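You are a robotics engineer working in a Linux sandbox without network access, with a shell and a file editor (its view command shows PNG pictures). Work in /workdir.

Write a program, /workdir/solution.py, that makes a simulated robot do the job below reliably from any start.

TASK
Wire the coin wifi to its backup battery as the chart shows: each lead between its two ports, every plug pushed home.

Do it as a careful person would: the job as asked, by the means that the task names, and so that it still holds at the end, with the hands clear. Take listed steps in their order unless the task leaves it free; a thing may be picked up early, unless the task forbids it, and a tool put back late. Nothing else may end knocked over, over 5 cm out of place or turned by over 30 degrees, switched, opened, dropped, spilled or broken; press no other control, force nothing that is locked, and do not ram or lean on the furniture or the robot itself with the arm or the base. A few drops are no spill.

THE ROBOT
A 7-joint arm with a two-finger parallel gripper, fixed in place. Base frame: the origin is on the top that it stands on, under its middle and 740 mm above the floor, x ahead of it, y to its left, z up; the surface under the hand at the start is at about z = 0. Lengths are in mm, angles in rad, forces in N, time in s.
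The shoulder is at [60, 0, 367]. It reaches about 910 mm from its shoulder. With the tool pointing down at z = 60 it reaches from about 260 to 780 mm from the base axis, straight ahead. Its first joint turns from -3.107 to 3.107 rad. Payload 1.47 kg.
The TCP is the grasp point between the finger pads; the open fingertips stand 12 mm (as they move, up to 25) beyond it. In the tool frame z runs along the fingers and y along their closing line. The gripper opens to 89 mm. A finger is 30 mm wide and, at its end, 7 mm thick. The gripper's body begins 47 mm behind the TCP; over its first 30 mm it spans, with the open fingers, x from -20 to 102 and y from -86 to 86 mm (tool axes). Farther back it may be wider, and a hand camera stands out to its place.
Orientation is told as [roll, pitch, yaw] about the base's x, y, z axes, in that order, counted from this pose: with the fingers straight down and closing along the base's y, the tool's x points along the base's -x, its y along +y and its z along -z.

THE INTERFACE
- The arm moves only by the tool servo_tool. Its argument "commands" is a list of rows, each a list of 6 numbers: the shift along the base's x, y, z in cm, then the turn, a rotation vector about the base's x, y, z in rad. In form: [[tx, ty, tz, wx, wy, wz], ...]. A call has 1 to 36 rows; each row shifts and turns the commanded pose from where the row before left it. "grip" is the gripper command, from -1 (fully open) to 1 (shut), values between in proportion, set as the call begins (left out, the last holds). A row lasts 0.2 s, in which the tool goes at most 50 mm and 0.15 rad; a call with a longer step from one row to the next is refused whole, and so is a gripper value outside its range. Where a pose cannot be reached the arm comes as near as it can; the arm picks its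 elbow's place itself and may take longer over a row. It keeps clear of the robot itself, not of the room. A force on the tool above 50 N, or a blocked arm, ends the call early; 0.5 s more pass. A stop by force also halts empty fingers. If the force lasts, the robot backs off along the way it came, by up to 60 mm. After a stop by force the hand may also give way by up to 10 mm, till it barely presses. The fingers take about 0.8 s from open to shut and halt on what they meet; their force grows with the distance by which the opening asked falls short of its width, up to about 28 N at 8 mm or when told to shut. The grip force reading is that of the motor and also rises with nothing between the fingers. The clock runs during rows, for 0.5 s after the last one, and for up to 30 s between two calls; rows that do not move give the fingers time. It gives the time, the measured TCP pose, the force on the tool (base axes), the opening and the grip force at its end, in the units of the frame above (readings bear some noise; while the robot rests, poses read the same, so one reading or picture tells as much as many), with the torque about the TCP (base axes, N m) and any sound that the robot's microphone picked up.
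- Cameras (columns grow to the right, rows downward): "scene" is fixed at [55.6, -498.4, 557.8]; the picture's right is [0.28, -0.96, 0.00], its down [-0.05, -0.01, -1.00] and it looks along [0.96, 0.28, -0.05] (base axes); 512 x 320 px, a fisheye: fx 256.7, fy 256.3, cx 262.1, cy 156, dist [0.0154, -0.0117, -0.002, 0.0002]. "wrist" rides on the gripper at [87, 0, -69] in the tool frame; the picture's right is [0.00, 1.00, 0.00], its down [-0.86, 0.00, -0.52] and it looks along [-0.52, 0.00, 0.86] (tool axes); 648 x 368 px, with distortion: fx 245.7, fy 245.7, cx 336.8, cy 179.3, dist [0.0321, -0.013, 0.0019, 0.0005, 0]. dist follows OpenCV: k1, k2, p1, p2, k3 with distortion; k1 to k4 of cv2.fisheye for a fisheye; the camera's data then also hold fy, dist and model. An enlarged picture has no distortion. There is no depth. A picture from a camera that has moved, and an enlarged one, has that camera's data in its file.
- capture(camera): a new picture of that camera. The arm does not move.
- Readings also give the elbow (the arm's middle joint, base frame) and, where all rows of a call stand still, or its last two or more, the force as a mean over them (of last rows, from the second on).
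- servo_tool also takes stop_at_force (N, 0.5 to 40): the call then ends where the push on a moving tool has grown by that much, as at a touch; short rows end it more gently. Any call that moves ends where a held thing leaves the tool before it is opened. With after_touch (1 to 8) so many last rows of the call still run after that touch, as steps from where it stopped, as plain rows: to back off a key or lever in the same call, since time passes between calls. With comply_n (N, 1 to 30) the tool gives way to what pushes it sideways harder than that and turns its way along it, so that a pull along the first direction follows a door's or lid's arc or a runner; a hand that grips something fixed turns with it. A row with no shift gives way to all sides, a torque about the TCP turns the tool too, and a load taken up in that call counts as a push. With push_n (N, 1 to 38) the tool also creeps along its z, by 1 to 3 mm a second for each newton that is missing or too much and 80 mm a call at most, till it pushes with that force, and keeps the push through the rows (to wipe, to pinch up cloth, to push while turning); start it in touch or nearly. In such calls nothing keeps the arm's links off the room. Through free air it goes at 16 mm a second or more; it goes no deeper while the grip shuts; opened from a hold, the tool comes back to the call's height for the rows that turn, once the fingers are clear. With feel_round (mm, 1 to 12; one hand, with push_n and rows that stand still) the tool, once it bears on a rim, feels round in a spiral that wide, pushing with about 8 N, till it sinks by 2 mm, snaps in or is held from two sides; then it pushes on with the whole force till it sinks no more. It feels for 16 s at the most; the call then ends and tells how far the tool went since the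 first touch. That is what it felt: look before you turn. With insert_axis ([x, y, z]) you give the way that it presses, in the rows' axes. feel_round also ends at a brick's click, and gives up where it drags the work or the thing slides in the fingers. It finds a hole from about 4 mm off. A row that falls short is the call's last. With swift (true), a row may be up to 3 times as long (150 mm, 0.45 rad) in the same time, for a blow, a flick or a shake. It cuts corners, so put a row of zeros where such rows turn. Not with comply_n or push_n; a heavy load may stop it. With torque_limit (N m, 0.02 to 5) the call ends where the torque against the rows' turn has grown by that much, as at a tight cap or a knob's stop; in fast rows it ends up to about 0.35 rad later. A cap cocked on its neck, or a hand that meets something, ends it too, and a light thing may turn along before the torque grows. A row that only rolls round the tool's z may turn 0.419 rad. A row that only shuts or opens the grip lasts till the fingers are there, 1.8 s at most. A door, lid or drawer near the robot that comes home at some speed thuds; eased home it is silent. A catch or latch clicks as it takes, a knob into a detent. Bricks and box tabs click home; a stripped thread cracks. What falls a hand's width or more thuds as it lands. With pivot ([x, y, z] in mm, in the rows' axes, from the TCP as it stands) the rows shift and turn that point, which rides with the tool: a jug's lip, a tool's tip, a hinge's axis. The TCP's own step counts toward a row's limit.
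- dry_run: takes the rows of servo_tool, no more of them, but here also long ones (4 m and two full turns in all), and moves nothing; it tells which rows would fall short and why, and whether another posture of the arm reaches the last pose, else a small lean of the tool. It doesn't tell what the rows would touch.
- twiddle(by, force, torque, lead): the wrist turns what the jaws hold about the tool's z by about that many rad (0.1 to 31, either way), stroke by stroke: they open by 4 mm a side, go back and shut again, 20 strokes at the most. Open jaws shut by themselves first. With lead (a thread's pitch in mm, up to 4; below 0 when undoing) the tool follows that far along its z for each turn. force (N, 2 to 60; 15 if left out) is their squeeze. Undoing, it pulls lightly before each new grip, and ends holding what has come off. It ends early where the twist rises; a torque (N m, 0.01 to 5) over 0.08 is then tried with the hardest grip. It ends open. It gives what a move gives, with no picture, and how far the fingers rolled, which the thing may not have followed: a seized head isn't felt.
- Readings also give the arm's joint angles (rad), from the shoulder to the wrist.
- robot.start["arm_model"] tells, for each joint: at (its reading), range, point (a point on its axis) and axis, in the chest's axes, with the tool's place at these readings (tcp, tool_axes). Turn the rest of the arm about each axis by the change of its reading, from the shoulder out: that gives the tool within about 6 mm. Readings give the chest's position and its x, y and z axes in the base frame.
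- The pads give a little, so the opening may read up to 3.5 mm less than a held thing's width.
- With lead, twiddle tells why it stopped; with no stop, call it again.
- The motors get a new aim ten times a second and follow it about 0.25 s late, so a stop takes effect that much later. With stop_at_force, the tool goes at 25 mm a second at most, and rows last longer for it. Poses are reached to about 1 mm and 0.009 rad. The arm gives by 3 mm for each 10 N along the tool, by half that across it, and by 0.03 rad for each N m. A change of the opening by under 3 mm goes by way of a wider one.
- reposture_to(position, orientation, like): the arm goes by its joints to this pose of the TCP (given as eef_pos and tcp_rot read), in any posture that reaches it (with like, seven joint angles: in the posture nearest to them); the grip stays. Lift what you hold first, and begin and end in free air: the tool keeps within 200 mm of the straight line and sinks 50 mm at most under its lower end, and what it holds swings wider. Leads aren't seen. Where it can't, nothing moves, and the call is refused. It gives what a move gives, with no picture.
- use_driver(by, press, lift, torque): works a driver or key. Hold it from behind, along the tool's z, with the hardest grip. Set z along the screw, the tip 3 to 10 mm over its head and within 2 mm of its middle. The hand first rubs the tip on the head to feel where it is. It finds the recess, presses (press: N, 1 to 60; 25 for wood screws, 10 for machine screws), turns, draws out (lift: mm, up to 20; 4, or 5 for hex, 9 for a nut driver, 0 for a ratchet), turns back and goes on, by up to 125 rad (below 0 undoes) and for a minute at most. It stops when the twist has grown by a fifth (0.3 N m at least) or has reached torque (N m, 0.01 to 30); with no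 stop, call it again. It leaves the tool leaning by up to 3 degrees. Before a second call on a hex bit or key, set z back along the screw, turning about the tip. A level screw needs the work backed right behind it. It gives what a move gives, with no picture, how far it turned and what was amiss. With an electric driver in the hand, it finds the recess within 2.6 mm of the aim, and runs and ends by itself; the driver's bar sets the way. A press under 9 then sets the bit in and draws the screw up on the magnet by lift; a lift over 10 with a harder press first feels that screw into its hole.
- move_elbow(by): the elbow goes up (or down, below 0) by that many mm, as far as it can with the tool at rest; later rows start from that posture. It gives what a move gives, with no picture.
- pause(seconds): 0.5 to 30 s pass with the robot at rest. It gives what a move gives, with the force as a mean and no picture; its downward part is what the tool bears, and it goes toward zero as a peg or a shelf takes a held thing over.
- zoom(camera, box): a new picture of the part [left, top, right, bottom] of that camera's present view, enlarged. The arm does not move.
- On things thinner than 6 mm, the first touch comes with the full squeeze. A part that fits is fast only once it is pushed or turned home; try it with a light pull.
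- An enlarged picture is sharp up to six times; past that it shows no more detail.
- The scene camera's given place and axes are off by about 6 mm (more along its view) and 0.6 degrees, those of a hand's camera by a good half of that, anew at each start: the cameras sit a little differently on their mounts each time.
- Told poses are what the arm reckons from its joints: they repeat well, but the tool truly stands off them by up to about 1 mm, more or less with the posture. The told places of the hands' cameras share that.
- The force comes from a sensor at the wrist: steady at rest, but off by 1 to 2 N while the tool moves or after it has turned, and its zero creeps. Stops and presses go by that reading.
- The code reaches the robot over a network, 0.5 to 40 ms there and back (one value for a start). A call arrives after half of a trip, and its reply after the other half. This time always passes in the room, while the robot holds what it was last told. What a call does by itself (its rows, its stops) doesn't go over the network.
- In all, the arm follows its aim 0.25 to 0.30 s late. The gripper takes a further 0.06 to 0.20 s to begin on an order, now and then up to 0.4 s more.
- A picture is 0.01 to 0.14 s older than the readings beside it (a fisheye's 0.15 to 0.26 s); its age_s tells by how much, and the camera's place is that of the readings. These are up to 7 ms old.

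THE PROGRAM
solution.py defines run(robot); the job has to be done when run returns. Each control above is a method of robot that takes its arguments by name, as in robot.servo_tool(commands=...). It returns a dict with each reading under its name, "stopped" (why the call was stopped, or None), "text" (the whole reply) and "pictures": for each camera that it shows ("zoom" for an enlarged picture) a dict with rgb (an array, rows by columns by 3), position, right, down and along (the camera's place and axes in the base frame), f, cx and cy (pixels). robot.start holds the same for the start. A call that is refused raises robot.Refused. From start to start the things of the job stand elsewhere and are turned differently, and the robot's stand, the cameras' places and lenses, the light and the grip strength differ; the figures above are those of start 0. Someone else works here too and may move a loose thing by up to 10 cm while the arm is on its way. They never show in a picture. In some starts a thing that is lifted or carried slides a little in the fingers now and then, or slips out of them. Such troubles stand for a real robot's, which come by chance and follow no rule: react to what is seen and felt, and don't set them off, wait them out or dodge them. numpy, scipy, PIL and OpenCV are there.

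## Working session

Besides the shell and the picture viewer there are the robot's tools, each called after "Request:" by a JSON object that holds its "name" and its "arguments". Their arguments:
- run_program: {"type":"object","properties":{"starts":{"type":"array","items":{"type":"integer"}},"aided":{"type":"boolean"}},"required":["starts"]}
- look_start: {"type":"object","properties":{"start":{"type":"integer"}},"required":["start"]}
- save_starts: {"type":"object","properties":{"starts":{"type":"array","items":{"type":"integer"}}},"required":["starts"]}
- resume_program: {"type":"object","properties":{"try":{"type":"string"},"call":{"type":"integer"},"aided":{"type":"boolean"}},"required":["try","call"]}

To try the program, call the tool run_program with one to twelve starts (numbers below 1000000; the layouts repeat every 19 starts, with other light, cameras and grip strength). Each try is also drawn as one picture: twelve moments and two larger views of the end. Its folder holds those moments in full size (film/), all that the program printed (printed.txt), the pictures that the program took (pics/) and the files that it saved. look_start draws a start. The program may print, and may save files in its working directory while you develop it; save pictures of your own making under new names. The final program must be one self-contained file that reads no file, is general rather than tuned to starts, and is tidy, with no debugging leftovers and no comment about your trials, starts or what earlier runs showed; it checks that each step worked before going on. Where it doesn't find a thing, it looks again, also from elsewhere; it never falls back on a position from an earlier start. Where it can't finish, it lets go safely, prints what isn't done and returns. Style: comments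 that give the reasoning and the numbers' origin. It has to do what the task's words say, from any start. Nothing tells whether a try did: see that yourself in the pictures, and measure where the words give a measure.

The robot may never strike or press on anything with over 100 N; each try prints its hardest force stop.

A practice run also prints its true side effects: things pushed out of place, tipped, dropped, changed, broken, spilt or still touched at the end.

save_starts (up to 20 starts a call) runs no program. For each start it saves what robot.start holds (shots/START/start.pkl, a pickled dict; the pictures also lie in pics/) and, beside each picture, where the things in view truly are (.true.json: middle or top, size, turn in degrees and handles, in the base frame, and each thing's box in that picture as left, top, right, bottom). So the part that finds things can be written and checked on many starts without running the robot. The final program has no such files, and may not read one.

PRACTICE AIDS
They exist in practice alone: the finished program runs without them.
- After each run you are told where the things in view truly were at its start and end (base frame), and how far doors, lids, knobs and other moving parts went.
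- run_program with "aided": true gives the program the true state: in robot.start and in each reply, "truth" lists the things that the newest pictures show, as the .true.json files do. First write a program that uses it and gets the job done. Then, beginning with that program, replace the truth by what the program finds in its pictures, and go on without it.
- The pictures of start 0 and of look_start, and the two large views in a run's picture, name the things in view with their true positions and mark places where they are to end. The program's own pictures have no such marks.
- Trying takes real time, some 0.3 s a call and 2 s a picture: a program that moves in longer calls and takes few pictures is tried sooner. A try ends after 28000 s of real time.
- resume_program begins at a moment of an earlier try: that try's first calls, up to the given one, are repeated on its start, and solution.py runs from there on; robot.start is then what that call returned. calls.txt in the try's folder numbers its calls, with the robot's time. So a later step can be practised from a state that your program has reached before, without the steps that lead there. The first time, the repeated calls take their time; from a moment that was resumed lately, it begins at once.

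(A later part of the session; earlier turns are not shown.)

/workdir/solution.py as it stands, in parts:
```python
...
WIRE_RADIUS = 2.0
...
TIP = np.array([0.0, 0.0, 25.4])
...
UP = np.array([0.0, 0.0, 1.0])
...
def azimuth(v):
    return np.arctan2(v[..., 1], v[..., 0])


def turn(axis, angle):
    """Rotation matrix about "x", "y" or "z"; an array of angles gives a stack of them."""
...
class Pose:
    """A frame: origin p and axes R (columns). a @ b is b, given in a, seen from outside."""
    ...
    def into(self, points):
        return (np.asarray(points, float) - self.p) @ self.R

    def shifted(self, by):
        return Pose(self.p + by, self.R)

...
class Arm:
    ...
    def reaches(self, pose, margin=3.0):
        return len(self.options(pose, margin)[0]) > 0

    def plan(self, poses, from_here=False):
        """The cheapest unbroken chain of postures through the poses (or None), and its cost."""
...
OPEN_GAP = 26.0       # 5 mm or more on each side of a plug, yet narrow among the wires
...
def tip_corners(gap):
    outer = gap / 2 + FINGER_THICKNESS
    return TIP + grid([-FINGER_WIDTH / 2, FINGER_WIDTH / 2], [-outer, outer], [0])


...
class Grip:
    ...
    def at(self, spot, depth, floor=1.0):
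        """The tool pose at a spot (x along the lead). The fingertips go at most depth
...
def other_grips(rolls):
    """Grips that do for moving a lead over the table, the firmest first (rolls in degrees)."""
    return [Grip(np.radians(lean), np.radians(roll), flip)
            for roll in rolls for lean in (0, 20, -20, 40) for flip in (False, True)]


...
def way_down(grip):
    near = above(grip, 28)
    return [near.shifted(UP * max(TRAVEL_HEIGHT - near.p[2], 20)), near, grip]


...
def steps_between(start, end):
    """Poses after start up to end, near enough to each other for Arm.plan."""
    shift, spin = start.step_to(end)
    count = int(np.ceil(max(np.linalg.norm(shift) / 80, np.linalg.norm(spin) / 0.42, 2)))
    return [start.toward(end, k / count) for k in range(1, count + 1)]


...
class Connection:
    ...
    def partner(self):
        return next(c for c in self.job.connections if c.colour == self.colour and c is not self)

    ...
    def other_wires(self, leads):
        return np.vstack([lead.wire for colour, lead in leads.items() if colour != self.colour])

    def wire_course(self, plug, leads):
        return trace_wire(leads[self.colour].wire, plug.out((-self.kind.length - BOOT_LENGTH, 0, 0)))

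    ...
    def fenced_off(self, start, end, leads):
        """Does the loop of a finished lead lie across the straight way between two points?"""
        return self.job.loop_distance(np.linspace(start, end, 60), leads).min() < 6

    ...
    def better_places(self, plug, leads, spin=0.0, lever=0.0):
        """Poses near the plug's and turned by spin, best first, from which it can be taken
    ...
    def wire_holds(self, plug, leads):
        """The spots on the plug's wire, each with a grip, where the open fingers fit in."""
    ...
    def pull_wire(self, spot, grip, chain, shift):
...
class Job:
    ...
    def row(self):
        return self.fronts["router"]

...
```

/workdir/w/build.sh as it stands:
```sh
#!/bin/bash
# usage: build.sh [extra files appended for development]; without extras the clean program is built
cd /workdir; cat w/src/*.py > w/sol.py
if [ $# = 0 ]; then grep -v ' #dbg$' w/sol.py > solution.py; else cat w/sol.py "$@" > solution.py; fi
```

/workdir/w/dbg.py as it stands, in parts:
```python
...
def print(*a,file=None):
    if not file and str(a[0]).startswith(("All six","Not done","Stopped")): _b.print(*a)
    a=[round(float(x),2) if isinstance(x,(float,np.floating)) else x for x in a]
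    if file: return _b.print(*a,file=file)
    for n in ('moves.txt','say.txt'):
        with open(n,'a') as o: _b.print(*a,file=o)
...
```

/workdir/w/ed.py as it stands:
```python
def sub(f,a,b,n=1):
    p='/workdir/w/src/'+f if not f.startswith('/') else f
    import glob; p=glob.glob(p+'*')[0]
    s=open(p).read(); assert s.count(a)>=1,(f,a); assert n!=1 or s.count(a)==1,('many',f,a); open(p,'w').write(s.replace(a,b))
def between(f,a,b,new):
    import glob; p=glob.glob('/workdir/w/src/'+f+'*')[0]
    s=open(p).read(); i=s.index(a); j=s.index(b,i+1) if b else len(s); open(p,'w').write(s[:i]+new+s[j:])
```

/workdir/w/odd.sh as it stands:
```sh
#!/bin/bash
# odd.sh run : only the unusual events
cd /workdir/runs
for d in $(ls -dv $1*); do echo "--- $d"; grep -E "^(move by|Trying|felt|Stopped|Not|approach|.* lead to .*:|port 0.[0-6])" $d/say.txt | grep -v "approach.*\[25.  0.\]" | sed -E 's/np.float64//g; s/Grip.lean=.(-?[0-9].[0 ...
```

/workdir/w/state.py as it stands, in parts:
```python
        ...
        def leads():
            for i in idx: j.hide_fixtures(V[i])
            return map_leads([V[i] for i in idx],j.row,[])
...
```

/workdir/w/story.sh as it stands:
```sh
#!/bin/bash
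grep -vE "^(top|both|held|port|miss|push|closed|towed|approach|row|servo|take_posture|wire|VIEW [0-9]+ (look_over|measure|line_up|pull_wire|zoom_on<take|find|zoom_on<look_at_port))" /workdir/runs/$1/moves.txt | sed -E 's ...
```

```bash
cd /workdir/w && python3 - <<'E'
from ed import *
between('i_job','    def wire_holds','    def pull_wire','''    def wire_holds(self, course, leads):
        """The spots on the wire's course, each with a grip, where the open fingers fit in."""
        spots = [Pose(course[k] * [1, 1, 0] + WIRE_RADIUS * UP, turn("z", azimuth(course[k - 2] - course[k + 2])))
                 for k in range(4, min(len(course) - 20, 70), 3)]
        shunned = np.vstack([self.other_wires(leads), *self.missed])
        room_needed = np.linalg.norm(tip_corners(OPEN_GAP)[0] - TIP) + 1
        return [(spot, grip) for spot in spots if cdist([spot.p], shunned).min(initial=np.inf) > room_needed
                for grip in other_grips((0,)) if self.arm.reaches(grip.at(spot, WIRE_RADIUS, 0))]

    def held_back(self, course, point, shift):
        """Would the lead's seated end stop this point of the wire before half of the shift?"""
        port = self.partner.port.p
        tether = np.vstack([course[cdist([point], course).argmin():], port])
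        length = np.linalg.norm(np.diff(tether, axis=0), axis=1).sum()
        return self.partner.home and np.linalg.norm(point + shift / 2 - port) > length

    def move_by_wire(self, plug, leads, over_loops=False):
        """Pull the plug to a better place by its wire; over_loops lets the fingers cross finished leads."""
        course = self.wire_course(plug, leads)
        holds = self.wire_holds(course, leads)
        if not holds:
            return False
        for place in islice(self.better_places(plug, leads, lever=np.linalg.norm(holds[0][0].p - plug.p)),
                            8 if over_loops else 3):
            shift = (place.p - plug.p) * [1, 1, 0]
            # Sideways, the plug follows only a grip close to it. Backward, a grip farther
            # off keeps the slack from buckling next to the plug and turning it.
            best = max(-shift @ plug.ahead, 0) ** 2 / np.linalg.norm(shift)
            for spot, grip in sorted(holds, key=lambda hold: abs(np.linalg.norm(hold[0].p - plug.p) - best)):
                lever, stretched = np.linalg.norm([spot.p - plug.p, spot.p + shift - plug.p], axis=1)
                stays_slack = lever > 130 and stretched < lever + 25
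                if (stays_slack or self.held_back(course, spot.p, shift)
                        or (not over_loops and self.fenced_off(spot.p, spot.p + shift, leads))):
                    continue
                pose = grip.at(spot, WIRE_RADIUS, 0)
                chain, _ = self.arm.plan(way_down(pose) + steps_between(pose, pose.shifted(shift)))
                if chain:
                    print("move by wire", round(np.linalg.norm(spot.p - plug.p)), grip, self.job.row.into(plug.p), self.job.row.into(place.p), "OVER" * over_loops) #dbg
                    self.pull_wire(spot, grip, chain, shift)
                    return True
        return False

''')
E
./build.sh w/dbg.py; python3 -c "import ast;ast.parse(open('/workdir/solution.py').read())"; grep -h "set_gap<pull_wire\|set_gap<rake" ../runs/03[4-8]*/moves.txt ../runs/04[56]*/moves.txt | sed -E 's/.* force=\[([^]]*)\].*finger=([0-9.]*).*/\1,\2/' | python3 -c "
import sys,numpy as np
A=np.array([l.strip().split(',') for l in sys.stdin],float); n=np.linalg.norm(A[:,:3],axis=1); print(len(A)); print(A[np.argsort(-n)[:4]].tolist()); print(np.sort(A[:,3])[-8:])"
```

```text
276
[[-1.9, 2.5, -0.1, 2.7], [0.9, 1.7, -2.2, 0.0], [0.7, -0.8, 2.4, 3.1], [-2.3, -0.3, 0.1, 13.2]]
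[ 3.7  3.7  3.7  3.7  3.7 13.2 13.3 15.2]
```

Request:
{"name": "run_program", "arguments": {"starts": [9532,9551,9570,9583,9529,9552,9553,9558,9537,9524,9565,9528], "aided": true}}

```text
start 9532: the program ran to its end; ended at 540 s after 361 calls; force stops 0; side effects: none; picture: runs/049_start9532/film.png
truly, at the start (base frame, mm): red lead middle [388.0, -76.0, 3.0]; red plug middle [261.0, 81.0, 7.0], turned 39.0 degrees; red plug middle [516.0, -232.0, 7.0], turned 39.0 degrees; yellow lead middle [485.0, -262.0, 3.0]; yellow plug middle [336.0, -138.0, 8.0], turned 50.0 degrees; yellow plug middle [634.0, -386.0, 8.0], turned 50.0 degrees; blue lead middle [440.0, -255.0, 4.0]; blue plug middle [719.0, -393.0, 7.0], turned 54.0 degrees
truly, at the end (base frame, mm): red lead middle [352.0, -109.0, 25.0]; red plug middle [386.0, 4.0, 50.0], turned -45.0 degrees; red plug middle [474.0, -84.0, 50.0], turned 135.0 degrees; yellow lead middle [524.0, -271.0, 24.0]; yellow plug middle [553.0, -161.0, 50.0], turned -45.0 degrees; yellow plug middle [647.0, -254.0, 50.0], turned 135.0 degrees; blue lead middle [435.0, -199.0, 20.0]; blue plug middle [315.0, 75.0, 50.0], turned -45.0 degrees; blue plug middle [692.0, -302.0, 51.0], turned 135.0 degrees; wiring chart middle [661.0, 97.0, 175.0], turned -50.0 degrees
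All six plugs are home.

start 9551: the program ran to its end; ended at 624 s after 412 calls; force stops 0; side effects: none; picture: runs/049_start9551/film.png
truly, at the start (base frame, mm): red lead middle [388.0, -76.0, 3.0]; red plug middle [261.0, 81.0, 7.0], turned 39.0 degrees; red plug middle [516.0, -232.0, 7.0], turned 39.0 degrees; yellow lead middle [485.0, -262.0, 3.0]; yellow plug middle [336.0, -138.0, 8.0], turned 50.0 degrees; yellow plug middle [634.0, -386.0, 8.0], turned 50.0 degrees; blue lead middle [440.0, -255.0, 4.0]; blue plug middle [201.0, -11.0, 7.0], turned 54.0 degrees; blue plug middle [719.0, -393.0, 7.0], turned 54.0 degrees; wiring chart middle [661.0, 97.0, 175.0], turned -50.0 degrees
truly, at the end (base frame, mm): red lead middle [356.0, -112.0, 26.0]; red plug middle [386.0, 4.0, 50.0], turned -45.0 degrees; red plug middle [474.0, -84.0, 50.0], turned 135.0 degrees; yellow lead middle [524.0, -272.0, 27.0]; yellow plug middle [553.0, -161.0, 50.0], turned -45.0 degrees; yellow plug middle [647.0, -254.0, 50.0], turned 135.0 degrees; blue lead middle [439.0, -195.0, 17.0]; blue plug middle [315.0, 75.0, 50.0], turned -45.0 degrees; blue plug middle [692.0, -302.0, 50.0], turned 135.0 degrees; wiring chart middle [661.0, 97.0, 175.0], turned -50.0 degrees
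All six plugs are home.

start 9570: the program ran to its end; ended at 577 s after 388 calls; force stops 0; side effects: none; picture: runs/049_start9570/film.png
truly, at the start (base frame, mm): red lead middle [388.0, -76.0, 3.0]; red plug middle [261.0, 81.0, 7.0], turned 39.0 degrees; red plug middle [516.0, -232.0, 7.0], turned 39.0 degrees; yellow lead middle [485.0, -262.0, 3.0]; yellow plug middle [336.0, -138.0, 8.0], turned 50.0 degrees; yellow plug middle [634.0, -386.0, 8.0], turned 50.0 degrees; blue lead middle [440.0, -255.0, 4.0]; blue plug middle [201.0, -11.0, 7.0], turned 54.0 degrees; blue plug middle [719.0, -394.0, 7.0], turned 54.0 degrees
truly, at the end (base frame, mm): red lead middle [353.0, -109.0, 25.0]; red plug middle [386.0, 4.0, 50.0], turned -45.0 degrees; red plug middle [474.0, -85.0, 50.0], turned 135.0 degrees; yellow lead middle [524.0, -271.0, 25.0]; yellow plug middle [553.0, -161.0, 50.0], turned -45.0 degrees; yellow plug middle [647.0, -255.0, 50.0], turned 135.0 degrees; blue lead middle [435.0, -199.0, 19.0]; blue plug middle [315.0, 75.0, 50.0], turned -45.0 degrees; blue plug middle [692.0, -302.0, 50.0], turned 135.0 degrees; wiring chart middle [661.0, 97.0, 175.0], turned -50.0 degrees
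All six plugs are home.

start 9583: the program ran to its end; ended at 754 s after 473 calls; force stops 0; side effects: none; picture: runs/049_start9583/film.png
truly, at the start (base frame, mm): red lead middle [154.0, -451.0, 4.0]; red plug middle [167.0, -249.0, 7.0], turned -2.0 degrees; red plug middle [142.0, -652.0, 7.0], turned -2.0 degrees; yellow lead middle [155.0, -577.0, 4.0]; yellow plug middle [194.0, -399.0, 8.0], turned -28.0 degrees; yellow plug middle [145.0, -764.0, 8.0], turned -11.0 degrees; blue lead middle [205.0, -370.0, 2.0]; blue plug middle [166.0, -51.0, 7.0], turned 7.0 degrees; blue plug middle [245.0, -690.0, 7.0], turned 7.0 degrees; wiring chart middle [557.0, -384.0, 175.0], turned -81.0 degrees
truly, at the end (base frame, mm): red lead middle [188.0, -298.0, 26.0]; red plug middle [275.0, -269.0, 50.0], turned -93.0 degrees; red plug middle [276.0, -395.0, 50.0], turned 90.0 degrees; yellow lead middle [179.0, -563.0, 24.0]; yellow plug middle [277.0, -505.0, 50.0], turned -90.0 degrees; yellow plug middle [278.0, -637.0, 50.0], turned 90.0 degrees; blue lead middle [188.0, -429.0, 21.0]; blue plug middle [276.0, -170.0, 49.0], turned -90.0 degrees; blue plug middle [276.0, -703.0, 50.0], turned 90.0 degrees; wiring chart middle [557.0, -384.0, 175.0], turned -81.0 degrees
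All six plugs are home.

start 9529: the program ran to its end; ended at 591 s after 395 calls; force stops 0; side effects: none; picture: runs/049_start9529/film.png
truly, at the start (base frame, mm): red lead middle [397.0, -57.0, 3.0]; red plug middle [253.0, 84.0, 7.0], turned 46.0 degrees; red plug middle [527.0, -209.0, 7.0], turned 34.0 degrees; yellow lead middle [510.0, -159.0, 3.0]; yellow plug middle [354.0, -54.0, 8.0], turned 46.0 degrees; yellow plug middle [679.0, -248.0, 8.0], turned 59.0 degrees; blue lead middle [337.0, -70.0, 2.0]; blue plug middle [152.0, 196.0, 7.0], turned 41.0 degrees; blue plug middle [570.0, -293.0, 7.0], turned 41.0 degrees; wiring chart middle [692.0, 84.0, 175.0], turned -46.0 degrees
truly, at the end (base frame, mm): red lead middle [352.0, -37.0, 26.0]; red plug middle [386.0, 75.0, 50.0], turned -45.0 degrees; red plug middle [474.0, -14.0, 50.0], turned 135.0 degrees; yellow lead middle [523.0, -199.0, 24.0]; yellow plug middle [553.0, -90.0, 50.0], turned -45.0 degrees; blue lead middle [407.0, -108.0, 21.0]; blue plug middle [315.0, 145.0, 50.0], turned -45.0 degrees; wiring chart middle [692.0, 84.0, 175.0], turned -46.0 degrees
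All six plugs are home.

start 9552: the program ran to its end; ended at 643 s after 401 calls; force stops 0; side effects: none; picture: runs/049_start9552/film.png
truly, at the start (base frame, mm): red lead middle [430.0, -50.0, 3.0]; red plug middle [320.0, 120.0, 7.0], turned 35.0 degrees; red plug middle [541.0, -219.0, 8.0], turned 37.0 degrees; yellow lead middle [563.0, -211.0, 3.0]; yellow plug middle [405.0, -100.0, 8.0], turned 55.0 degrees; yellow plug middle [722.0, -322.0, 8.0], turned 55.0 degrees; blue lead middle [462.0, -239.0, 2.0]; blue plug middle [297.0, 37.0, 7.0], turned 33.0 degrees; blue plug middle [648.0, -502.0, 7.0], turned 33.0 degrees
truly, at the end (base frame, mm): red lead middle [421.0, -106.0, 26.0]; red plug middle [457.0, 4.0, 50.0], turned -45.0 degrees; red plug middle [545.0, -85.0, 50.0], turned 135.0 degrees; yellow lead middle [600.0, -275.0, 26.0]; yellow plug middle [624.0, -161.0, 50.0], turned -45.0 degrees; yellow plug middle [717.0, -255.0, 50.0], turned 135.0 degrees; blue lead middle [497.0, -189.0, 16.0]; blue plug middle [386.0, 75.0, 50.0], turned -45.0 degrees; blue plug middle [762.0, -303.0, 49.0], turned 135.0 degrees
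All six plugs are home.

start 9553: the program ran to its end; ended at 572 s after 376 calls; force stops 0; side effects: none; picture: runs/049_start9553/film.png
truly, at the start (base frame, mm): red lead middle [394.0, 27.0, 3.0]; red plug middle [271.0, 187.0, 7.0], turned 37.0 degrees; red plug middle [522.0, -129.0, 7.0], turned 48.0 degrees; yellow lead middle [568.0, -205.0, 3.0]; yellow plug middle [451.0, -51.0, 12.0], turned 44.0 degrees; yellow plug middle [680.0, -363.0, 8.0], turned 35.0 degrees; blue lead middle [526.0, -189.0, 3.0]; blue plug middle [390.0, 110.0, 7.0], turned 34.0 degrees; blue plug middle [749.0, -424.0, 7.0], turned 34.0 degrees
truly, at the end (base frame, mm): red lead middle [385.0, 2.0, 26.0]; red plug middle [421.0, 110.0, 50.0], turned -45.0 degrees; red plug middle [510.0, 21.0, 50.0], turned 136.0 degrees; yellow lead middle [560.0, -166.0, 24.0]; yellow plug middle [589.0, -55.0, 50.0], turned -45.0 degrees; yellow plug middle [681.0, -149.0, 49.0], turned 135.0 degrees; blue lead middle [459.0, -88.0, 22.0]; blue plug middle [351.0, 181.0, 50.0], turned -44.0 degrees; blue plug middle [727.0, -196.0, 50.0], turned 135.0 degrees
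All six plugs are home.

start 9558: the program ran to its end; ended at 779 s after 487 calls; force stops 0; side effects: none; picture: runs/049_start9558/film.png
truly, at the start (base frame, mm): red lead middle [626.0, 308.0, 4.0]; red plug middle [825.0, 277.0, 7.0], turned -95.0 degrees; red plug middle [436.0, 369.0, 11.0], turned -115.0 degrees; yellow lead middle [392.0, 285.0, 3.0]; yellow plug middle [575.0, 349.0, 8.0], turned -68.0 degrees; yellow plug middle [205.0, 234.0, 8.0], turned -76.0 degrees; blue lead middle [417.0, 356.0, 2.0]; blue plug middle [736.0, 392.0, 7.0], turned -84.0 degrees; blue plug middle [97.0, 321.0, 7.0], turned -84.0 degrees; wiring chart middle [562.0, -78.0, 175.0], turned -180.0 degrees
truly, at the end (base frame, mm): red lead middle [689.0, 269.0, 25.0]; red plug middle [730.0, 174.0, 50.0], turned -180.0 degrees; red plug middle [605.0, 175.0, 51.0], turned 1.0 degrees; yellow lead middle [441.0, 270.0, 26.0]; yellow plug middle [495.0, 172.0, 50.0], turned 180.0 degrees; yellow plug middle [363.0, 173.0, 50.0], turned 0.0 degrees; blue lead middle [571.0, 288.0, 20.0]; blue plug middle [830.0, 174.0, 50.0], turned 180.0 degrees; blue plug middle [298.0, 176.0, 50.0], turned -3.0 degrees; wiring chart middle [562.0, -78.0, 175.0], turned -180.0 degrees
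All six plugs are home.

start 9537: the program ran to its end; ended at 584 s after 376 calls; force stops 0; side effects: none; picture: runs/049_start9537/film.png
truly, at the start (base frame, mm): red lead middle [439.0, 37.0, 3.0]; red plug middle [277.0, 156.0, 7.0], turned 52.0 degrees; red plug middle [607.0, -74.0, 7.0], turned 57.0 degrees; yellow lead middle [611.0, -98.0, 3.0]; yellow plug middle [481.0, 43.0, 8.0], turned 35.0 degrees; yellow plug middle [754.0, -228.0, 8.0], turned 48.0 degrees; blue lead middle [447.0, -173.0, 2.0]; blue plug middle [688.0, -387.0, 7.0], turned 49.0 degrees
truly, at the end (base frame, mm): red lead middle [314.0, 73.0, 24.0]; red plug middle [350.0, 181.0, 50.0], turned -45.0 degrees; red plug middle [439.0, 92.0, 50.0], turned 135.0 degrees; yellow lead middle [493.0, -98.0, 24.0]; yellow plug middle [518.0, 16.0, 50.0], turned -45.0 degrees; yellow plug middle [611.0, -78.0, 50.0], turned 135.0 degrees; blue lead middle [388.0, -14.0, 21.0]; blue plug middle [280.0, 251.0, 50.0], turned -45.0 degrees; blue plug middle [657.0, -126.0, 50.0], turned 135.0 degrees; wiring chart middle [690.0, 208.0, 175.0], turned -60.0 degrees
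All six plugs are home.

start 9524: the program ran to its end; ended at 557 s after 365 calls; force stops 0; side effects: none; picture: runs/049_start9524/film.png
truly, at the start (base frame, mm): red lead middle [390.0, 64.0, 3.0]; red plug middle [265.0, 222.0, 7.0], turned 38.0 degrees; red plug middle [513.0, -96.0, 7.0], turned 36.0 degrees; yellow lead middle [490.0, -49.0, 3.0]; yellow plug middle [329.0, 59.0, 8.0], turned 56.0 degrees; yellow plug middle [651.0, -156.0, 8.0], turned 56.0 degrees; blue lead middle [485.0, -177.0, 2.0]; blue plug middle [250.0, 42.0, 7.0], turned 47.0 degrees; blue plug middle [721.0, -396.0, 7.0], turned 47.0 degrees
truly, at the end (base frame, mm): red lead middle [386.0, 2.0, 25.0]; red plug middle [421.0, 110.0, 50.0], turned -45.0 degrees; red plug middle [510.0, 22.0, 50.0], turned 135.0 degrees; yellow lead middle [560.0, -165.0, 24.0]; yellow plug middle [589.0, -55.0, 50.0], turned -45.0 degrees; blue lead middle [459.0, -80.0, 25.0]; blue plug middle [351.0, 181.0, 50.0], turned -45.0 degrees; wiring chart middle [731.0, 187.0, 175.0], turned -54.0 degrees
All six plugs are home.

start 9565: the program ran to its end; ended at 771 s after 499 calls; force stops 0; side effects: none; picture: runs/049_start9565/film.png
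truly, at the start (base frame, mm): red lead middle [344.0, 276.0, 3.0]; red plug middle [156.0, 348.0, 7.0], turned 71.0 degrees; red plug middle [536.0, 213.0, 7.0], turned 72.0 degrees; yellow lead middle [524.0, 328.0, 3.0]; yellow plug middle [335.0, 292.0, 8.0], turned 100.0 degrees; yellow plug middle [713.0, 365.0, 8.0], turned 101.0 degrees; blue lead middle [278.0, 215.0, 2.0]; blue plug middle [-41.0, 256.0, 7.0], turned 83.0 degrees; blue plug middle [597.0, 175.0, 7.0], turned 83.0 degrees; wiring chart middle [399.0, 584.0, 175.0], turned 3.0 degrees
truly, at the end (base frame, mm): red lead middle [319.0, 286.0, 26.0]; red plug middle [221.0, 375.0, 50.0], turned 3.0 degrees; red plug middle [345.0, 376.0, 50.0], turned -180.0 degrees; yellow lead middle [512.0, 280.0, 24.0]; yellow plug middle [455.0, 378.0, 50.0], turned 0.0 degrees; blue lead middle [383.0, 267.0, 20.0]; blue plug middle [120.0, 376.0, 50.0], turned 0.0 degrees; wiring chart middle [399.0, 584.0, 175.0], turned 3.0 degrees
All six plugs are home.

start 9528: the program ran to its end; ended at 494 s after 328 calls; force stops 0; side effects: none; picture: runs/049_start9528/film.png
truly, at the start (base frame, mm): red lead middle [352.0, -21.0, 3.0]; red plug middle [199.0, 111.0, 7.0], turned 49.0 degrees; red plug middle [504.0, -153.0, 7.0], turned 49.0 degrees; yellow lead middle [498.0, -111.0, 3.0]; yellow plug middle [376.0, 39.0, 8.0], turned 39.0 degrees; yellow plug middle [621.0, -260.0, 8.0], turned 39.0 degrees; blue lead middle [528.0, -62.0, 2.0]; blue plug middle [325.0, 187.0, 7.0], turned 39.0 degrees; blue plug middle [730.0, -312.0, 7.0], turned 39.0 degrees; wiring chart middle [551.0, 289.0, 175.0], turned -41.0 degrees
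truly, at the end (base frame, mm): red lead middle [317.0, 74.0, 22.0]; red plug middle [351.0, 181.0, 50.0], turned -45.0 degrees; red plug middle [439.0, 92.0, 49.0], turned 135.0 degrees; yellow lead middle [488.0, -93.0, 25.0]; yellow plug middle [518.0, 16.0, 50.0], turned -45.0 degrees; yellow plug middle [611.0, -78.0, 50.0], turned 135.0 degrees; blue lead middle [395.0, -2.0, 19.0]; blue plug middle [280.0, 251.0, 51.0], turned -44.0 degrees; wiring chart middle [551.0, 289.0, 175.0], turned -41.0 degrees
All six plugs are home.
```

```bash
cd /workdir/w; cat > odd2.sh <<'E'
#!/bin/bash
cd /workdir/w; ./odd.sh $1 60 | grep -v "^approach\|^move by clearing" | sed -E 's/^move by wire.*\] $/w/' | cut -c1-150 | awk '/^---/{printf "\n"} {printf "%s | ",$0}'; echo; grep -c "heard=pop" ../runs/$1*/moves.txt | grep -v ":0"
E
chmod +x odd2.sh; ./odd2.sh 049; cat ../runs/049*/say.txt | grep -E "^clos" | awk '/^closing/{printf "\n"} {printf "%s ",$0}' | awk '{print $2,$3,$8,$11}' | sort | awk '{k=$1$2; a[k]=a[k]" "$3} END{for(k in a) print k,a[k]}'
```

```text
--- 049_start9524 | w | w | w | 
--- 049_start9528 | w | w | 
--- 049_start9529 | w | w | w | w | 
--- 049_start9532 | w | w | w | 
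--- 049_start9537 | move by rake -38 -101 0.61 | w | w | w | 
--- 049_start9551 | w | w | w | w | blue coin box POWER: the fingers missed the wire | move by plug -0.34,0.0,T [-73 -332 6.5] [-158 -247 6.5 ] | 
--- 049_start9552 | Trying another way: a move was refused: it found no way there; nothing moved | w | w | w | w | port 0.4 [0. 0.8 1.8] | 
--- 049_start9553 | w | w | w | 
--- 049_start9558 | w | w | felt [-5.1 -3.1 3.4 ]  | 2 blue battery 5 V: the hand cannot get at the plug in the port | w | w | 
--- 049_start9565 | w | w | w | Trying another way: there is no clear way for the arm | 5 Trying another way: a move was refused: it found no way there; nothing moved | blue battery 5 V: the hand can get neither at the plug nor at its wire | 6 Trying another way: a move was refused: it found no way there; nothing moved | blue battery 5 V: the hand can get neither at the plug nor at its wire | move by wire 235 -0.34,0.0,T [-124 493 6. ] [-64 389 6.5 ] OVER | Trying another way: a move was refused: it found no way there; nothing moved | blue battery 5 V: the plug is not where it was seen | move by wire 159 0.0,0.0,F [-141 387 6. ] [-141 217 6.5 ] OVER | 
--- 049_start9570 | w | w | w | blue coin box POWER: the fingers missed the wire | move by plug -0.34,0.0,T [-73 -331 6.8] [-158 -246 6.5 ] | 
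--- 049_start9583 | w | move by wire 295 0.34,0.0,T [-169 -172 6.6] [-169 -2.6 6.5 ] OVER | move by backing out | move by rake -67 112 0.44 | w | w | w | move by plug 0.0,-0.29,F [-280 255 6.9] [-280 135 6.5 ] | 
  
FalseTrue  0.2 0.2 0.2 0.2
FalseFalse  -0.1 -0.2 -0.2 -0.3 -0.3 -0.3 0.1 0.1 0.1 0.1 0.1 0.1 0.1 0.1 0.1 0.1 0.2 0.2 0.2 0.2 0.2 0.2 0.2 0.2 0.2 0.2 0.2 0.2 0.2 0.2 0.2 0.2 0.2 0.2 0.2 0.2 0.2 0.2 0.2 0.2 0.2 0.2 0.2 0.3 0.3 0.3 0.3 0.3 0.3 0.3 0.3 0.3 1.0 1.4
TrueFalse  -0.2 -0.2 -0.2 0.1 0.1 0.2 0.2 0.2 0.2 0.2 0.2 0.2 0.2 0.2 0.3 0.3 0.3 0.6
```

```bash
cd /workdir/w; ls; ls src; wc -l src/*; cp -r src src_049; ./story.sh 049_start9558 200 | head -120
```

```text
base.py
brief.sh
build.sh
callno.py
dbg.py
drop.py
e1.py
e2.py
e3.py
e4.py
e5.py
e6.py
e7.py
ed.py
edge.py
ev.py
far.py
held.py
hook.py
kin.py
lay.py
light.py
m.jpg
m2.jpg
mkres.py
mont.py
moves.py
mv.py
new.pkl
noclear.py
odd.sh
odd2.sh
off.py
old.pkl
pushes.py
ref.py
res.py
rows.pkl
rowtest.py
say.sh
sf.py
sheet.py
sheet0.jpg
sheet1.jpg
sheet2.jpg
sheet3.jpg
sheet4.jpg
shots.py
show.py
sol.py
src
src_011
src_013
src_014
src_024
src_025
src_034
src_037
src_045
state.py
story.sh
t1.py
t10.py
t11.py
t12.py
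t13.py
t14.py
t15.py
t16.py
t17.py
t18.py
t19.py
t2.py
t20.py
t21.py
t22.py
t23.py
t24.py
t25.py
t26.py
t27.py
t28.py
t29.py
t29.txt
t3.py
t30.py
t31.py
t32.py
t4.py
t5.py
t6.py
t7.py
t8.py
t9.py
t_app.py
t_curl.py
t_dip.py
t_hook.py
t_out.py
tr.py
tum.py
x1.py
x2.py
x_pinch.py
x_snag.py
xv.py
a_head.py
b_kin.py
c_arm.py
d_view.py
e_dev.py
f_port.py
g_plug.py
h_map.py
i_job.py
  180 src/a_head.py
  137 src/b_kin.py
  212 src/c_arm.py
  151 src/d_view.py
   57 src/e_dev.py
  162 src/f_port.py
  143 src/g_plug.py
   89 src/h_map.py
  822 src/i_job.py
 1953 total
VIEW 0 __init__<run | 
== red battery 12 V 2 | move by wire 162 (0.0), (0.0), F) [-115 287 6.5 ] [-115 117 6.5 ]  | 
== red battery 12 V 2 | VIEW 23  | hemmed F covered F chain T [-129 118 6.66] 90 | cover F F F | closing F F 13 26 | 
== red router POWER 1 | VIEW 32  | hemmed F covered F chain T [-244 -100 7.21] -93 | cover F F F | closing T F 13 15 | 
== yellow router LAN 2 | VIEW 38  | hemmed F covered F chain T [-192 34 7.97] 111 | cover F F F | closing T F 15 18 | 
== yellow coin box DATA 1 | VIEW 44  | hemmed F covered F chain T [ -66 -355 7.43] -68 | cover F F F | closing F F 15 25 | 
== blue battery 5 V 2 | VIEW 53  | hemmed F covered F chain F [-234 198 6.81] 96 | cover F F F | move by wire 167 (0.0), (0.0), F) [-234 198 6.81] [-233 28 6.5 ]  | 
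== blue battery 5 V 2 | VIEW 60  | hemmed F covered F chain T [-236 61 7.15] 91 | cover F F F | closing F F 13 26 | felt [-5.12 -3.19 3.4 ]  | 
== blue coin box POWER 1 | VIEW 66  | hemmed F covered F chain T [-158 -323 7.1] -86 | cover F F F | closing F F 13 25 | in port blue coin box POWER 1.0 [0.44 0.06 0.01] 0.66 | in port yellow coin box
== blue battery 5 V 0 | in port blue battery 5 V 1.0 [-5.35 -0.61 -0.35] 0.63 | blue battery 5 V: the hand cannot get at the plug in the port | 
== blue battery 5 V 0 | in port blue battery 5 V 1.0 [-5.14 -0.61 -0.35] 0.63 | move by wire 264 (0.34), (0.0), F) [ -5.32 279 49] [-125 278 6.5 ]  | 
== blue battery 5 V 1 | VIEW 94  | hemmed F covered T chain F [-62 222 6.55] 26 | cover T F F | move by wire 156 (0.34), (0.0), F) [-62 222 6.55] [-147 74 6.5 ]  | 
== blue battery 5 V 1 | VIEW 101  | hemmed F covered F chain T [-174 114 7.32] 50 | cover F F F | closing F F 13 25 | in port blue coin box POWER 1.0 [-1.16 0.39 0.01] 0.65 | in port yellow coin box D
```

```bash
cd /workdir/w; cat src/a_head.py src/b_kin.py
```

```text
"""Wire the coin wifi to its backup battery.

The battery, the router and the coin box are screwed to the table in a row, and
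three leads lie loose in front of them. With the wrist camera alone the program
  1. finds the row, then every port, and with the ports calibrates the camera;
  2. looks over the table, takes a plug by its sides, measures how it sits in the
     fingers, and pushes it into its port until it is heard to snap home;
  3. first moves a plug that is covered, hemmed in or awkward to reach to a better place;
  4. checks all six ports by sight at the end, and redoes what is not seated.
Lengths are in mm, angles in rad and forces in N, in the base frame unless stated.
"""
from dataclasses import dataclass
from itertools import islice

import cv2
import numpy as np
from scipy import ndimage
from scipy.optimize import least_squares
from scipy.sparse.csgraph import dijkstra
from scipy.spatial.distance import cdist
from scipy.spatial.transform import Rotation

# ------------------------------------------------------------------ the job

# The chart: lead -> its (device, port) on the left and on the right, seen from the front.
CHART = {
    "red": (("battery", "12 V"), ("router", "POWER")),
    "yellow": (("router", "LAN"), ("coin box", "DATA")),
    "blue": (("battery", "5 V"), ("coin box", "POWER")),
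}


@dataclass(frozen=True)
class DeviceType:
    """A device's casing. Offsets run to the right, seen from the front."""
    colour: str
    width: float
    depth: float
    height: float
    row_offset: float   # from the router, roughly; it only guides the first search
    ports: dict         # label -> offset from the middle of the front


# Sizes of casings, ports and plugs are triangulated from wrist pictures.
DEVICES = {
    "battery": DeviceType("black", 170, 90, 100, -230, {"5 V": -50, "9 V": 0, "12 V": 50}),
    "router": DeviceType("white", 180, 100, 94, 0, {"POWER": -55, "WAN": 0, "LAN": 55}),
    "coin box": DeviceType("orange", 140, 110, 164, 220, {"DATA": -33, "POWER": 33}),
}
FLAT_PORTS = ("WAN", "LAN", "DATA")   # oblong holes; the others are round
PORT_HEIGHT = 50.0
RING_RADIUS = 10.5                    # the grey ring printed round every hole


@dataclass(frozen=True)
class PlugType:
    """A plug's frame: origin in the middle of the body's front, x along the pin, z up."""
    half: float     # half the side of the square body
    length: float   # of the body
    pin: float      # how far the pin or tongue stands out
    boot: float     # radius of the boot where it leaves the body


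PLUGS = {
    "red": PlugType(6.5, 28.0, 10.0, 4.0),
    "yellow": PlugType(7.5, 28.0, 13.0, 4.3),
    "blue": PlugType(6.5, 28.0, 10.0, 4.0),
}
MIDDLE = np.array([-14.0, 0.0, 0.0])  # of the body
BOOT_LENGTH, BOOT_END = 10.0, 2.8     # the tapered boot behind the body, its end radius
WIRE_RADIUS = 2.0

# ----------------------------------------------------------------- the hand

# The hand leans forward by this much while it holds a level plug. A housing stands out
# 57 mm on the side away from the camera, 100 mm above the plug, and would meet the tall
# coin box below 22 degrees.
LEAN = np.radians(25)
# The middle of the fingertips' end edge in the tool frame (found by touching the table;
# it holds for openings up to 30 mm).
TIP = np.array([0.0, 0.0, 25.4])
FINGER_WIDTH = 30.0
FULL_GAP = 89.0
FINGER_THICKNESS = 7.0

# ----------------------------------------------------------------- geometry

UP = np.array([0.0, 0.0, 1.0])
TOOL_DOWN = np.diag([-1.0, 1.0, -1.0])   # the tool's axes at roll = pitch = yaw = 0


class Trouble(Exception):
    """A step did not work; the message tells what was seen or felt."""


def unit(v):
    return v / np.linalg.norm(v, axis=-1, keepdims=True)


def wrap(angle):
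    return (angle + np.pi) % (2 * np.pi) - np.pi


def level(heading):
    """The level unit vector with this azimuth."""
    return np.array([np.cos(heading), np.sin(heading), 0.0])


def azimuth(v):
    return np.arctan2(v[..., 1], v[..., 0])


def turn(axis, angle):
    """Rotation matrix about "x", "y" or "z"; an array of angles gives a stack of them."""
    angle = np.asarray(angle, float)
    k = "xyz".index(axis)
    i, j = (k + 1) % 3, (k + 2) % 3
    m = np.zeros(angle.shape + (3, 3))
    m[..., k, k] = 1
    m[..., i, i] = m[..., j, j] = np.cos(angle)
    m[..., j, i] = np.sin(angle)
    m[..., i, j] = -np.sin(angle)
    return m


def grid(*axes):
    """All combinations of the given coordinates, one per row."""
    return np.stack(np.meshgrid(*axes, indexing="ij"), -1).reshape(-1, len(axes)).astype(float)


class Pose:
    """A frame: origin p and axes R (columns). a @ b is b, given in a, seen from outside."""

    def __init__(self, p=(0, 0, 0), R=None):
        self.p = np.array(p, float)
        self.R = np.eye(3) if R is None else R

    @staticmethod
    def from_vector(v):
        """From a shift and a rotation vector."""
        return Pose(v[:3], Rotation.from_rotvec(v[3:6]).as_matrix())

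    def __matmul__(self, other):
        return Pose(self.out(other.p), self.R @ other.R)

    def inverse(self):
        return Pose(-self.R.T @ self.p, self.R.T)

    def out(self, points):
        """Points given in this frame, in outer coordinates."""
        return np.asarray(points, float) @ self.R.T + self.p

    def into(self, points):
        return (np.asarray(points, float) - self.p) @ self.R

    def shifted(self, by):
        return Pose(self.p + by, self.R)

    def step_to(self, other):
        """Shift and rotation vector, in outer axes, that lead to the other pose."""
        return other.p - self.p, Rotation.from_matrix(other.R @ self.R.T).as_rotvec()

    def toward(self, other, part):
        shift, spin = self.step_to(other)
        return Pose(self.p + part * shift, Rotation.from_rotvec(part * spin).as_matrix() @ self.R)

    @property
    def ahead(self):
        return self.R[:, 0]

    @property
    def heading(self):
        return azimuth(self.ahead)


def hand_axes(heading, lean):
    """Tool axes with the camera looking toward this azimuth and the fingers leaning that way."""
    return turn("z", heading) @ turn("y", -lean) @ TOOL_DOWN


# --------------------------------------------------------------- kinematics

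class Kinematics:
    """The arm's joints turn about z, y, z, y, z, y, z when it stands straight up."""

    def __init__(self, start):
        model = start["arm_model"]
        points = np.array(model["point"] + [model["tcp"]], float)
        axes = np.array(model["axis"], float)
        for i, angle in enumerate(model["at"]):   # turn every joint back to zero
            back = Rotation.from_rotvec(-angle * unit(axes[i]))
            points[i + 1:] = points[i] + back.apply(points[i + 1:] - points[i])
            axes = back.apply(axes)
        self.shoulder = points[1] + start["chest position"]
        self.upper, self.fore, self.hand = np.diff(points[[1, 3, 5, 7]], axis=0) * [1, 0, 1]
        self.low, self.high = np.array(model["range"]).T

    def forward(self, q):
        """TCP, tool axes, elbow and wrist for one posture or a stack of them."""
        upper = turn("z", q[..., 0]) @ turn("y", q[..., 1]) @ turn("z", q[..., 2])
        fore = upper @ turn("y", q[..., 3])
        hand = fore @ turn("z", q[..., 4]) @ turn("y", q[..., 5])
        elbow = self.shoulder + upper @ self.upper
        wrist = elbow + fore @ self.fore
        return wrist + hand @ self.hand, hand @ turn("z", q[..., 6] + np.pi), elbow, wrist

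    def pose(self, q):
        return Pose(*self.forward(q)[:2])

    def slack(self, q):
        """How far the joint nearest to its end is from it."""
        return np.minimum(q - self.low, self.high - q).min(-1)

    def postures(self, pose):
        """The postures that reach a pose, with the last joint in steps of 2 degrees.

        That joint fixes the wrist's place, whose distance gives the elbow's bend. The arm
        then swings about the shoulder-wrist line till the forearm is square to joint 6.
        """
        q7 = np.linspace(-np.pi, np.pi, 180, endpoint=False)
        hand = pose.R @ turn("z", -q7 - np.pi)
        span = pose.p - hand @ self.hand - self.shoulder
        reach = np.linalg.norm(span, axis=1)
        a, b = np.linalg.norm(self.upper), np.linalg.norm(self.fore)
        straight = np.arctan2(*self.upper[::2]) - np.arctan2(*self.fore[::2])
        found = []
        with np.errstate(invalid="ignore", divide="ignore"):   # NaN stands for out of reach
            q4 = straight + np.arccos((reach ** 2 - a * a - b * b) / (2 * a * b))
            bent = self.upper + turn("y", q4) @ self.fore
            slant = np.arctan2(bent[:, 0], bent[:, 2])
            aim = turn("z", azimuth(span)) @ turn("y", np.arccos(span[:, 2] / reach))
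            x, y, z = np.einsum("nji,nj->in", aim, hand[:, :, 1])
            swing = np.arccos(-z / np.tan(q4 - slant) / np.hypot(x, y))
            for sign in (1, -1):
                upper = aim @ turn("z", np.arctan2(y, x) + sign * swing) @ turn("y", -slant)
                wrist = (upper @ turn("y", q4)).transpose(0, 2, 1) @ hand
                q = np.column_stack([
                    azimuth(upper[:, :, 2]), np.arccos(upper[:, 2, 2]),
                    np.arctan2(upper[:, 2, 1], -upper[:, 2, 0]), q4,
                    np.arctan2(-wrist[:, 0, 1], wrist[:, 1, 1]),
                    np.arctan2(-wrist[:, 2, 0], wrist[:, 2, 2]), q7])
                mirrored = q * [1, -1, 1, 1, 1, 1, 1]   # the shoulder's second solution
                mirrored[:, [0, 2]] = wrap(q[:, [0, 2]] + np.pi)
                found += [q, mirrored]
            q = np.vstack(found)
            # Short straight moves need some travel left in every joint and in the elbow.
            return q[(self.slack(q) > 0.1) & (q[:, 3] > straight + 0.3)]


# Balls (x, y, z, radius; tool frame) that cover the nearly shut hand above its fingertips,
# from its outline in side and front pictures.
HAND_BALLS = np.vstack([
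    grid([-8, 8], [-18, 18], [5, -12], [11]),       # fingers
    grid([0], [-28, 28], [-32], [16]),              # their links
    grid([0], [-48, 48], [-50], [17]),              # knuckles
    grid([0], [-27, 0, 27], [-70, -95], [29]),      # body
    grid([-12, 12], [-36, 36], [-76], [17]),
    grid([0], [-14, 14], [-125, -160], [39]),
    grid([-42], [0], [-92, -110], [19]),            # the housing opposite the camera
    [[93, 0, -82, 22], [62, 0, -105, 12]],          # camera and its stalk
    grid([0], [0], [-205, -245], [48]),             # wrist
])

MAST = ((-140, 145, 0), (-65, 220, 1000))   # on the robot's plate: lowest and highest corner
CHART_HEIGHT = 360.0                        # the tallest thing on the table


class Room:
    """What the arm has to keep off, as boxes."""

    def __init__(self):
        self.boxes = []
        self.add(Pose(), (-2000, -2000, -100), (2000, 2000, 0))   # table
        self.add(Pose(), (-140, -140, 0), (142, 220, 102))        # the plate under the robot
        self.add(Pose(), (0, -65, 0), (120, 65, 400))             # the robot's column
        self.add(Pose(), *MAST)
        self.fixed = len(self.boxes)

    def add(self, frame, low, high):
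        low, high = np.array(low, float), np.array(high, float)
        self.boxes.append((frame @ Pose((low + high) / 2), (high - low) / 2))

    def bar_unseen(self, hand):
        """Until the devices are found, the chart may stand anywhere, and a wall may run
        right beside the robot's plate, or just beyond the place where the hand is."""
        self.add(Pose(), (-2000, -2000, 0), (2000, 2000, CHART_HEIGHT))
        for side in (1, -1):
            wall = max(240, side * hand[1] + 150)
            self.add(Pose(R=turn("z", side * np.pi / 2)), (wall, -2000, 0), (2000, 2000, 2000))

    def set_devices(self, fronts, plugs=()):
        """Fronts have their origin at the foot of the front's middle and x into the device."""
        del self.boxes[self.fixed:]
        for name, kind in DEVICES.items():
            self.add(fronts[name], (0, -kind.width / 2, 0), (kind.depth, kind.width / 2, kind.height))
        router = fronts["router"]
        self.add(router, (70, -90, 0), (105, 90, 170))         # its aerials
        # The chart stands behind the row and the wall behind the chart. Nothing needs
        # doing there, so that whole zone is barred.
        self.add(router, (130, -420, 0), (400, 300, CHART_HEIGHT))
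        self.add(router, (290, -2000, 0), (600, 2000, 2000))
        for plug in plugs:   # seated plugs, with the stiff first piece of their wire
            self.add(plug, (-50, -8, -8), (0, 8, 8))

    def clearance(self, centres, radii):
        """Least gap between the room and the balls along the last-but-one axis."""
        gaps = []
        for frame, half in self.boxes:
            beyond = np.abs(frame.into(centres)) - half
            distance = np.linalg.norm(np.maximum(beyond, 0), axis=-1) + np.minimum(beyond.max(-1), 0)
            gaps.append((distance - radii).min(-1))
        return np.min(gaps, axis=0)

    def hand_clearance(self, pose):
        return self.clearance(pose.out(HAND_BALLS[:, :3]), HAND_BALLS[:, 3])
```

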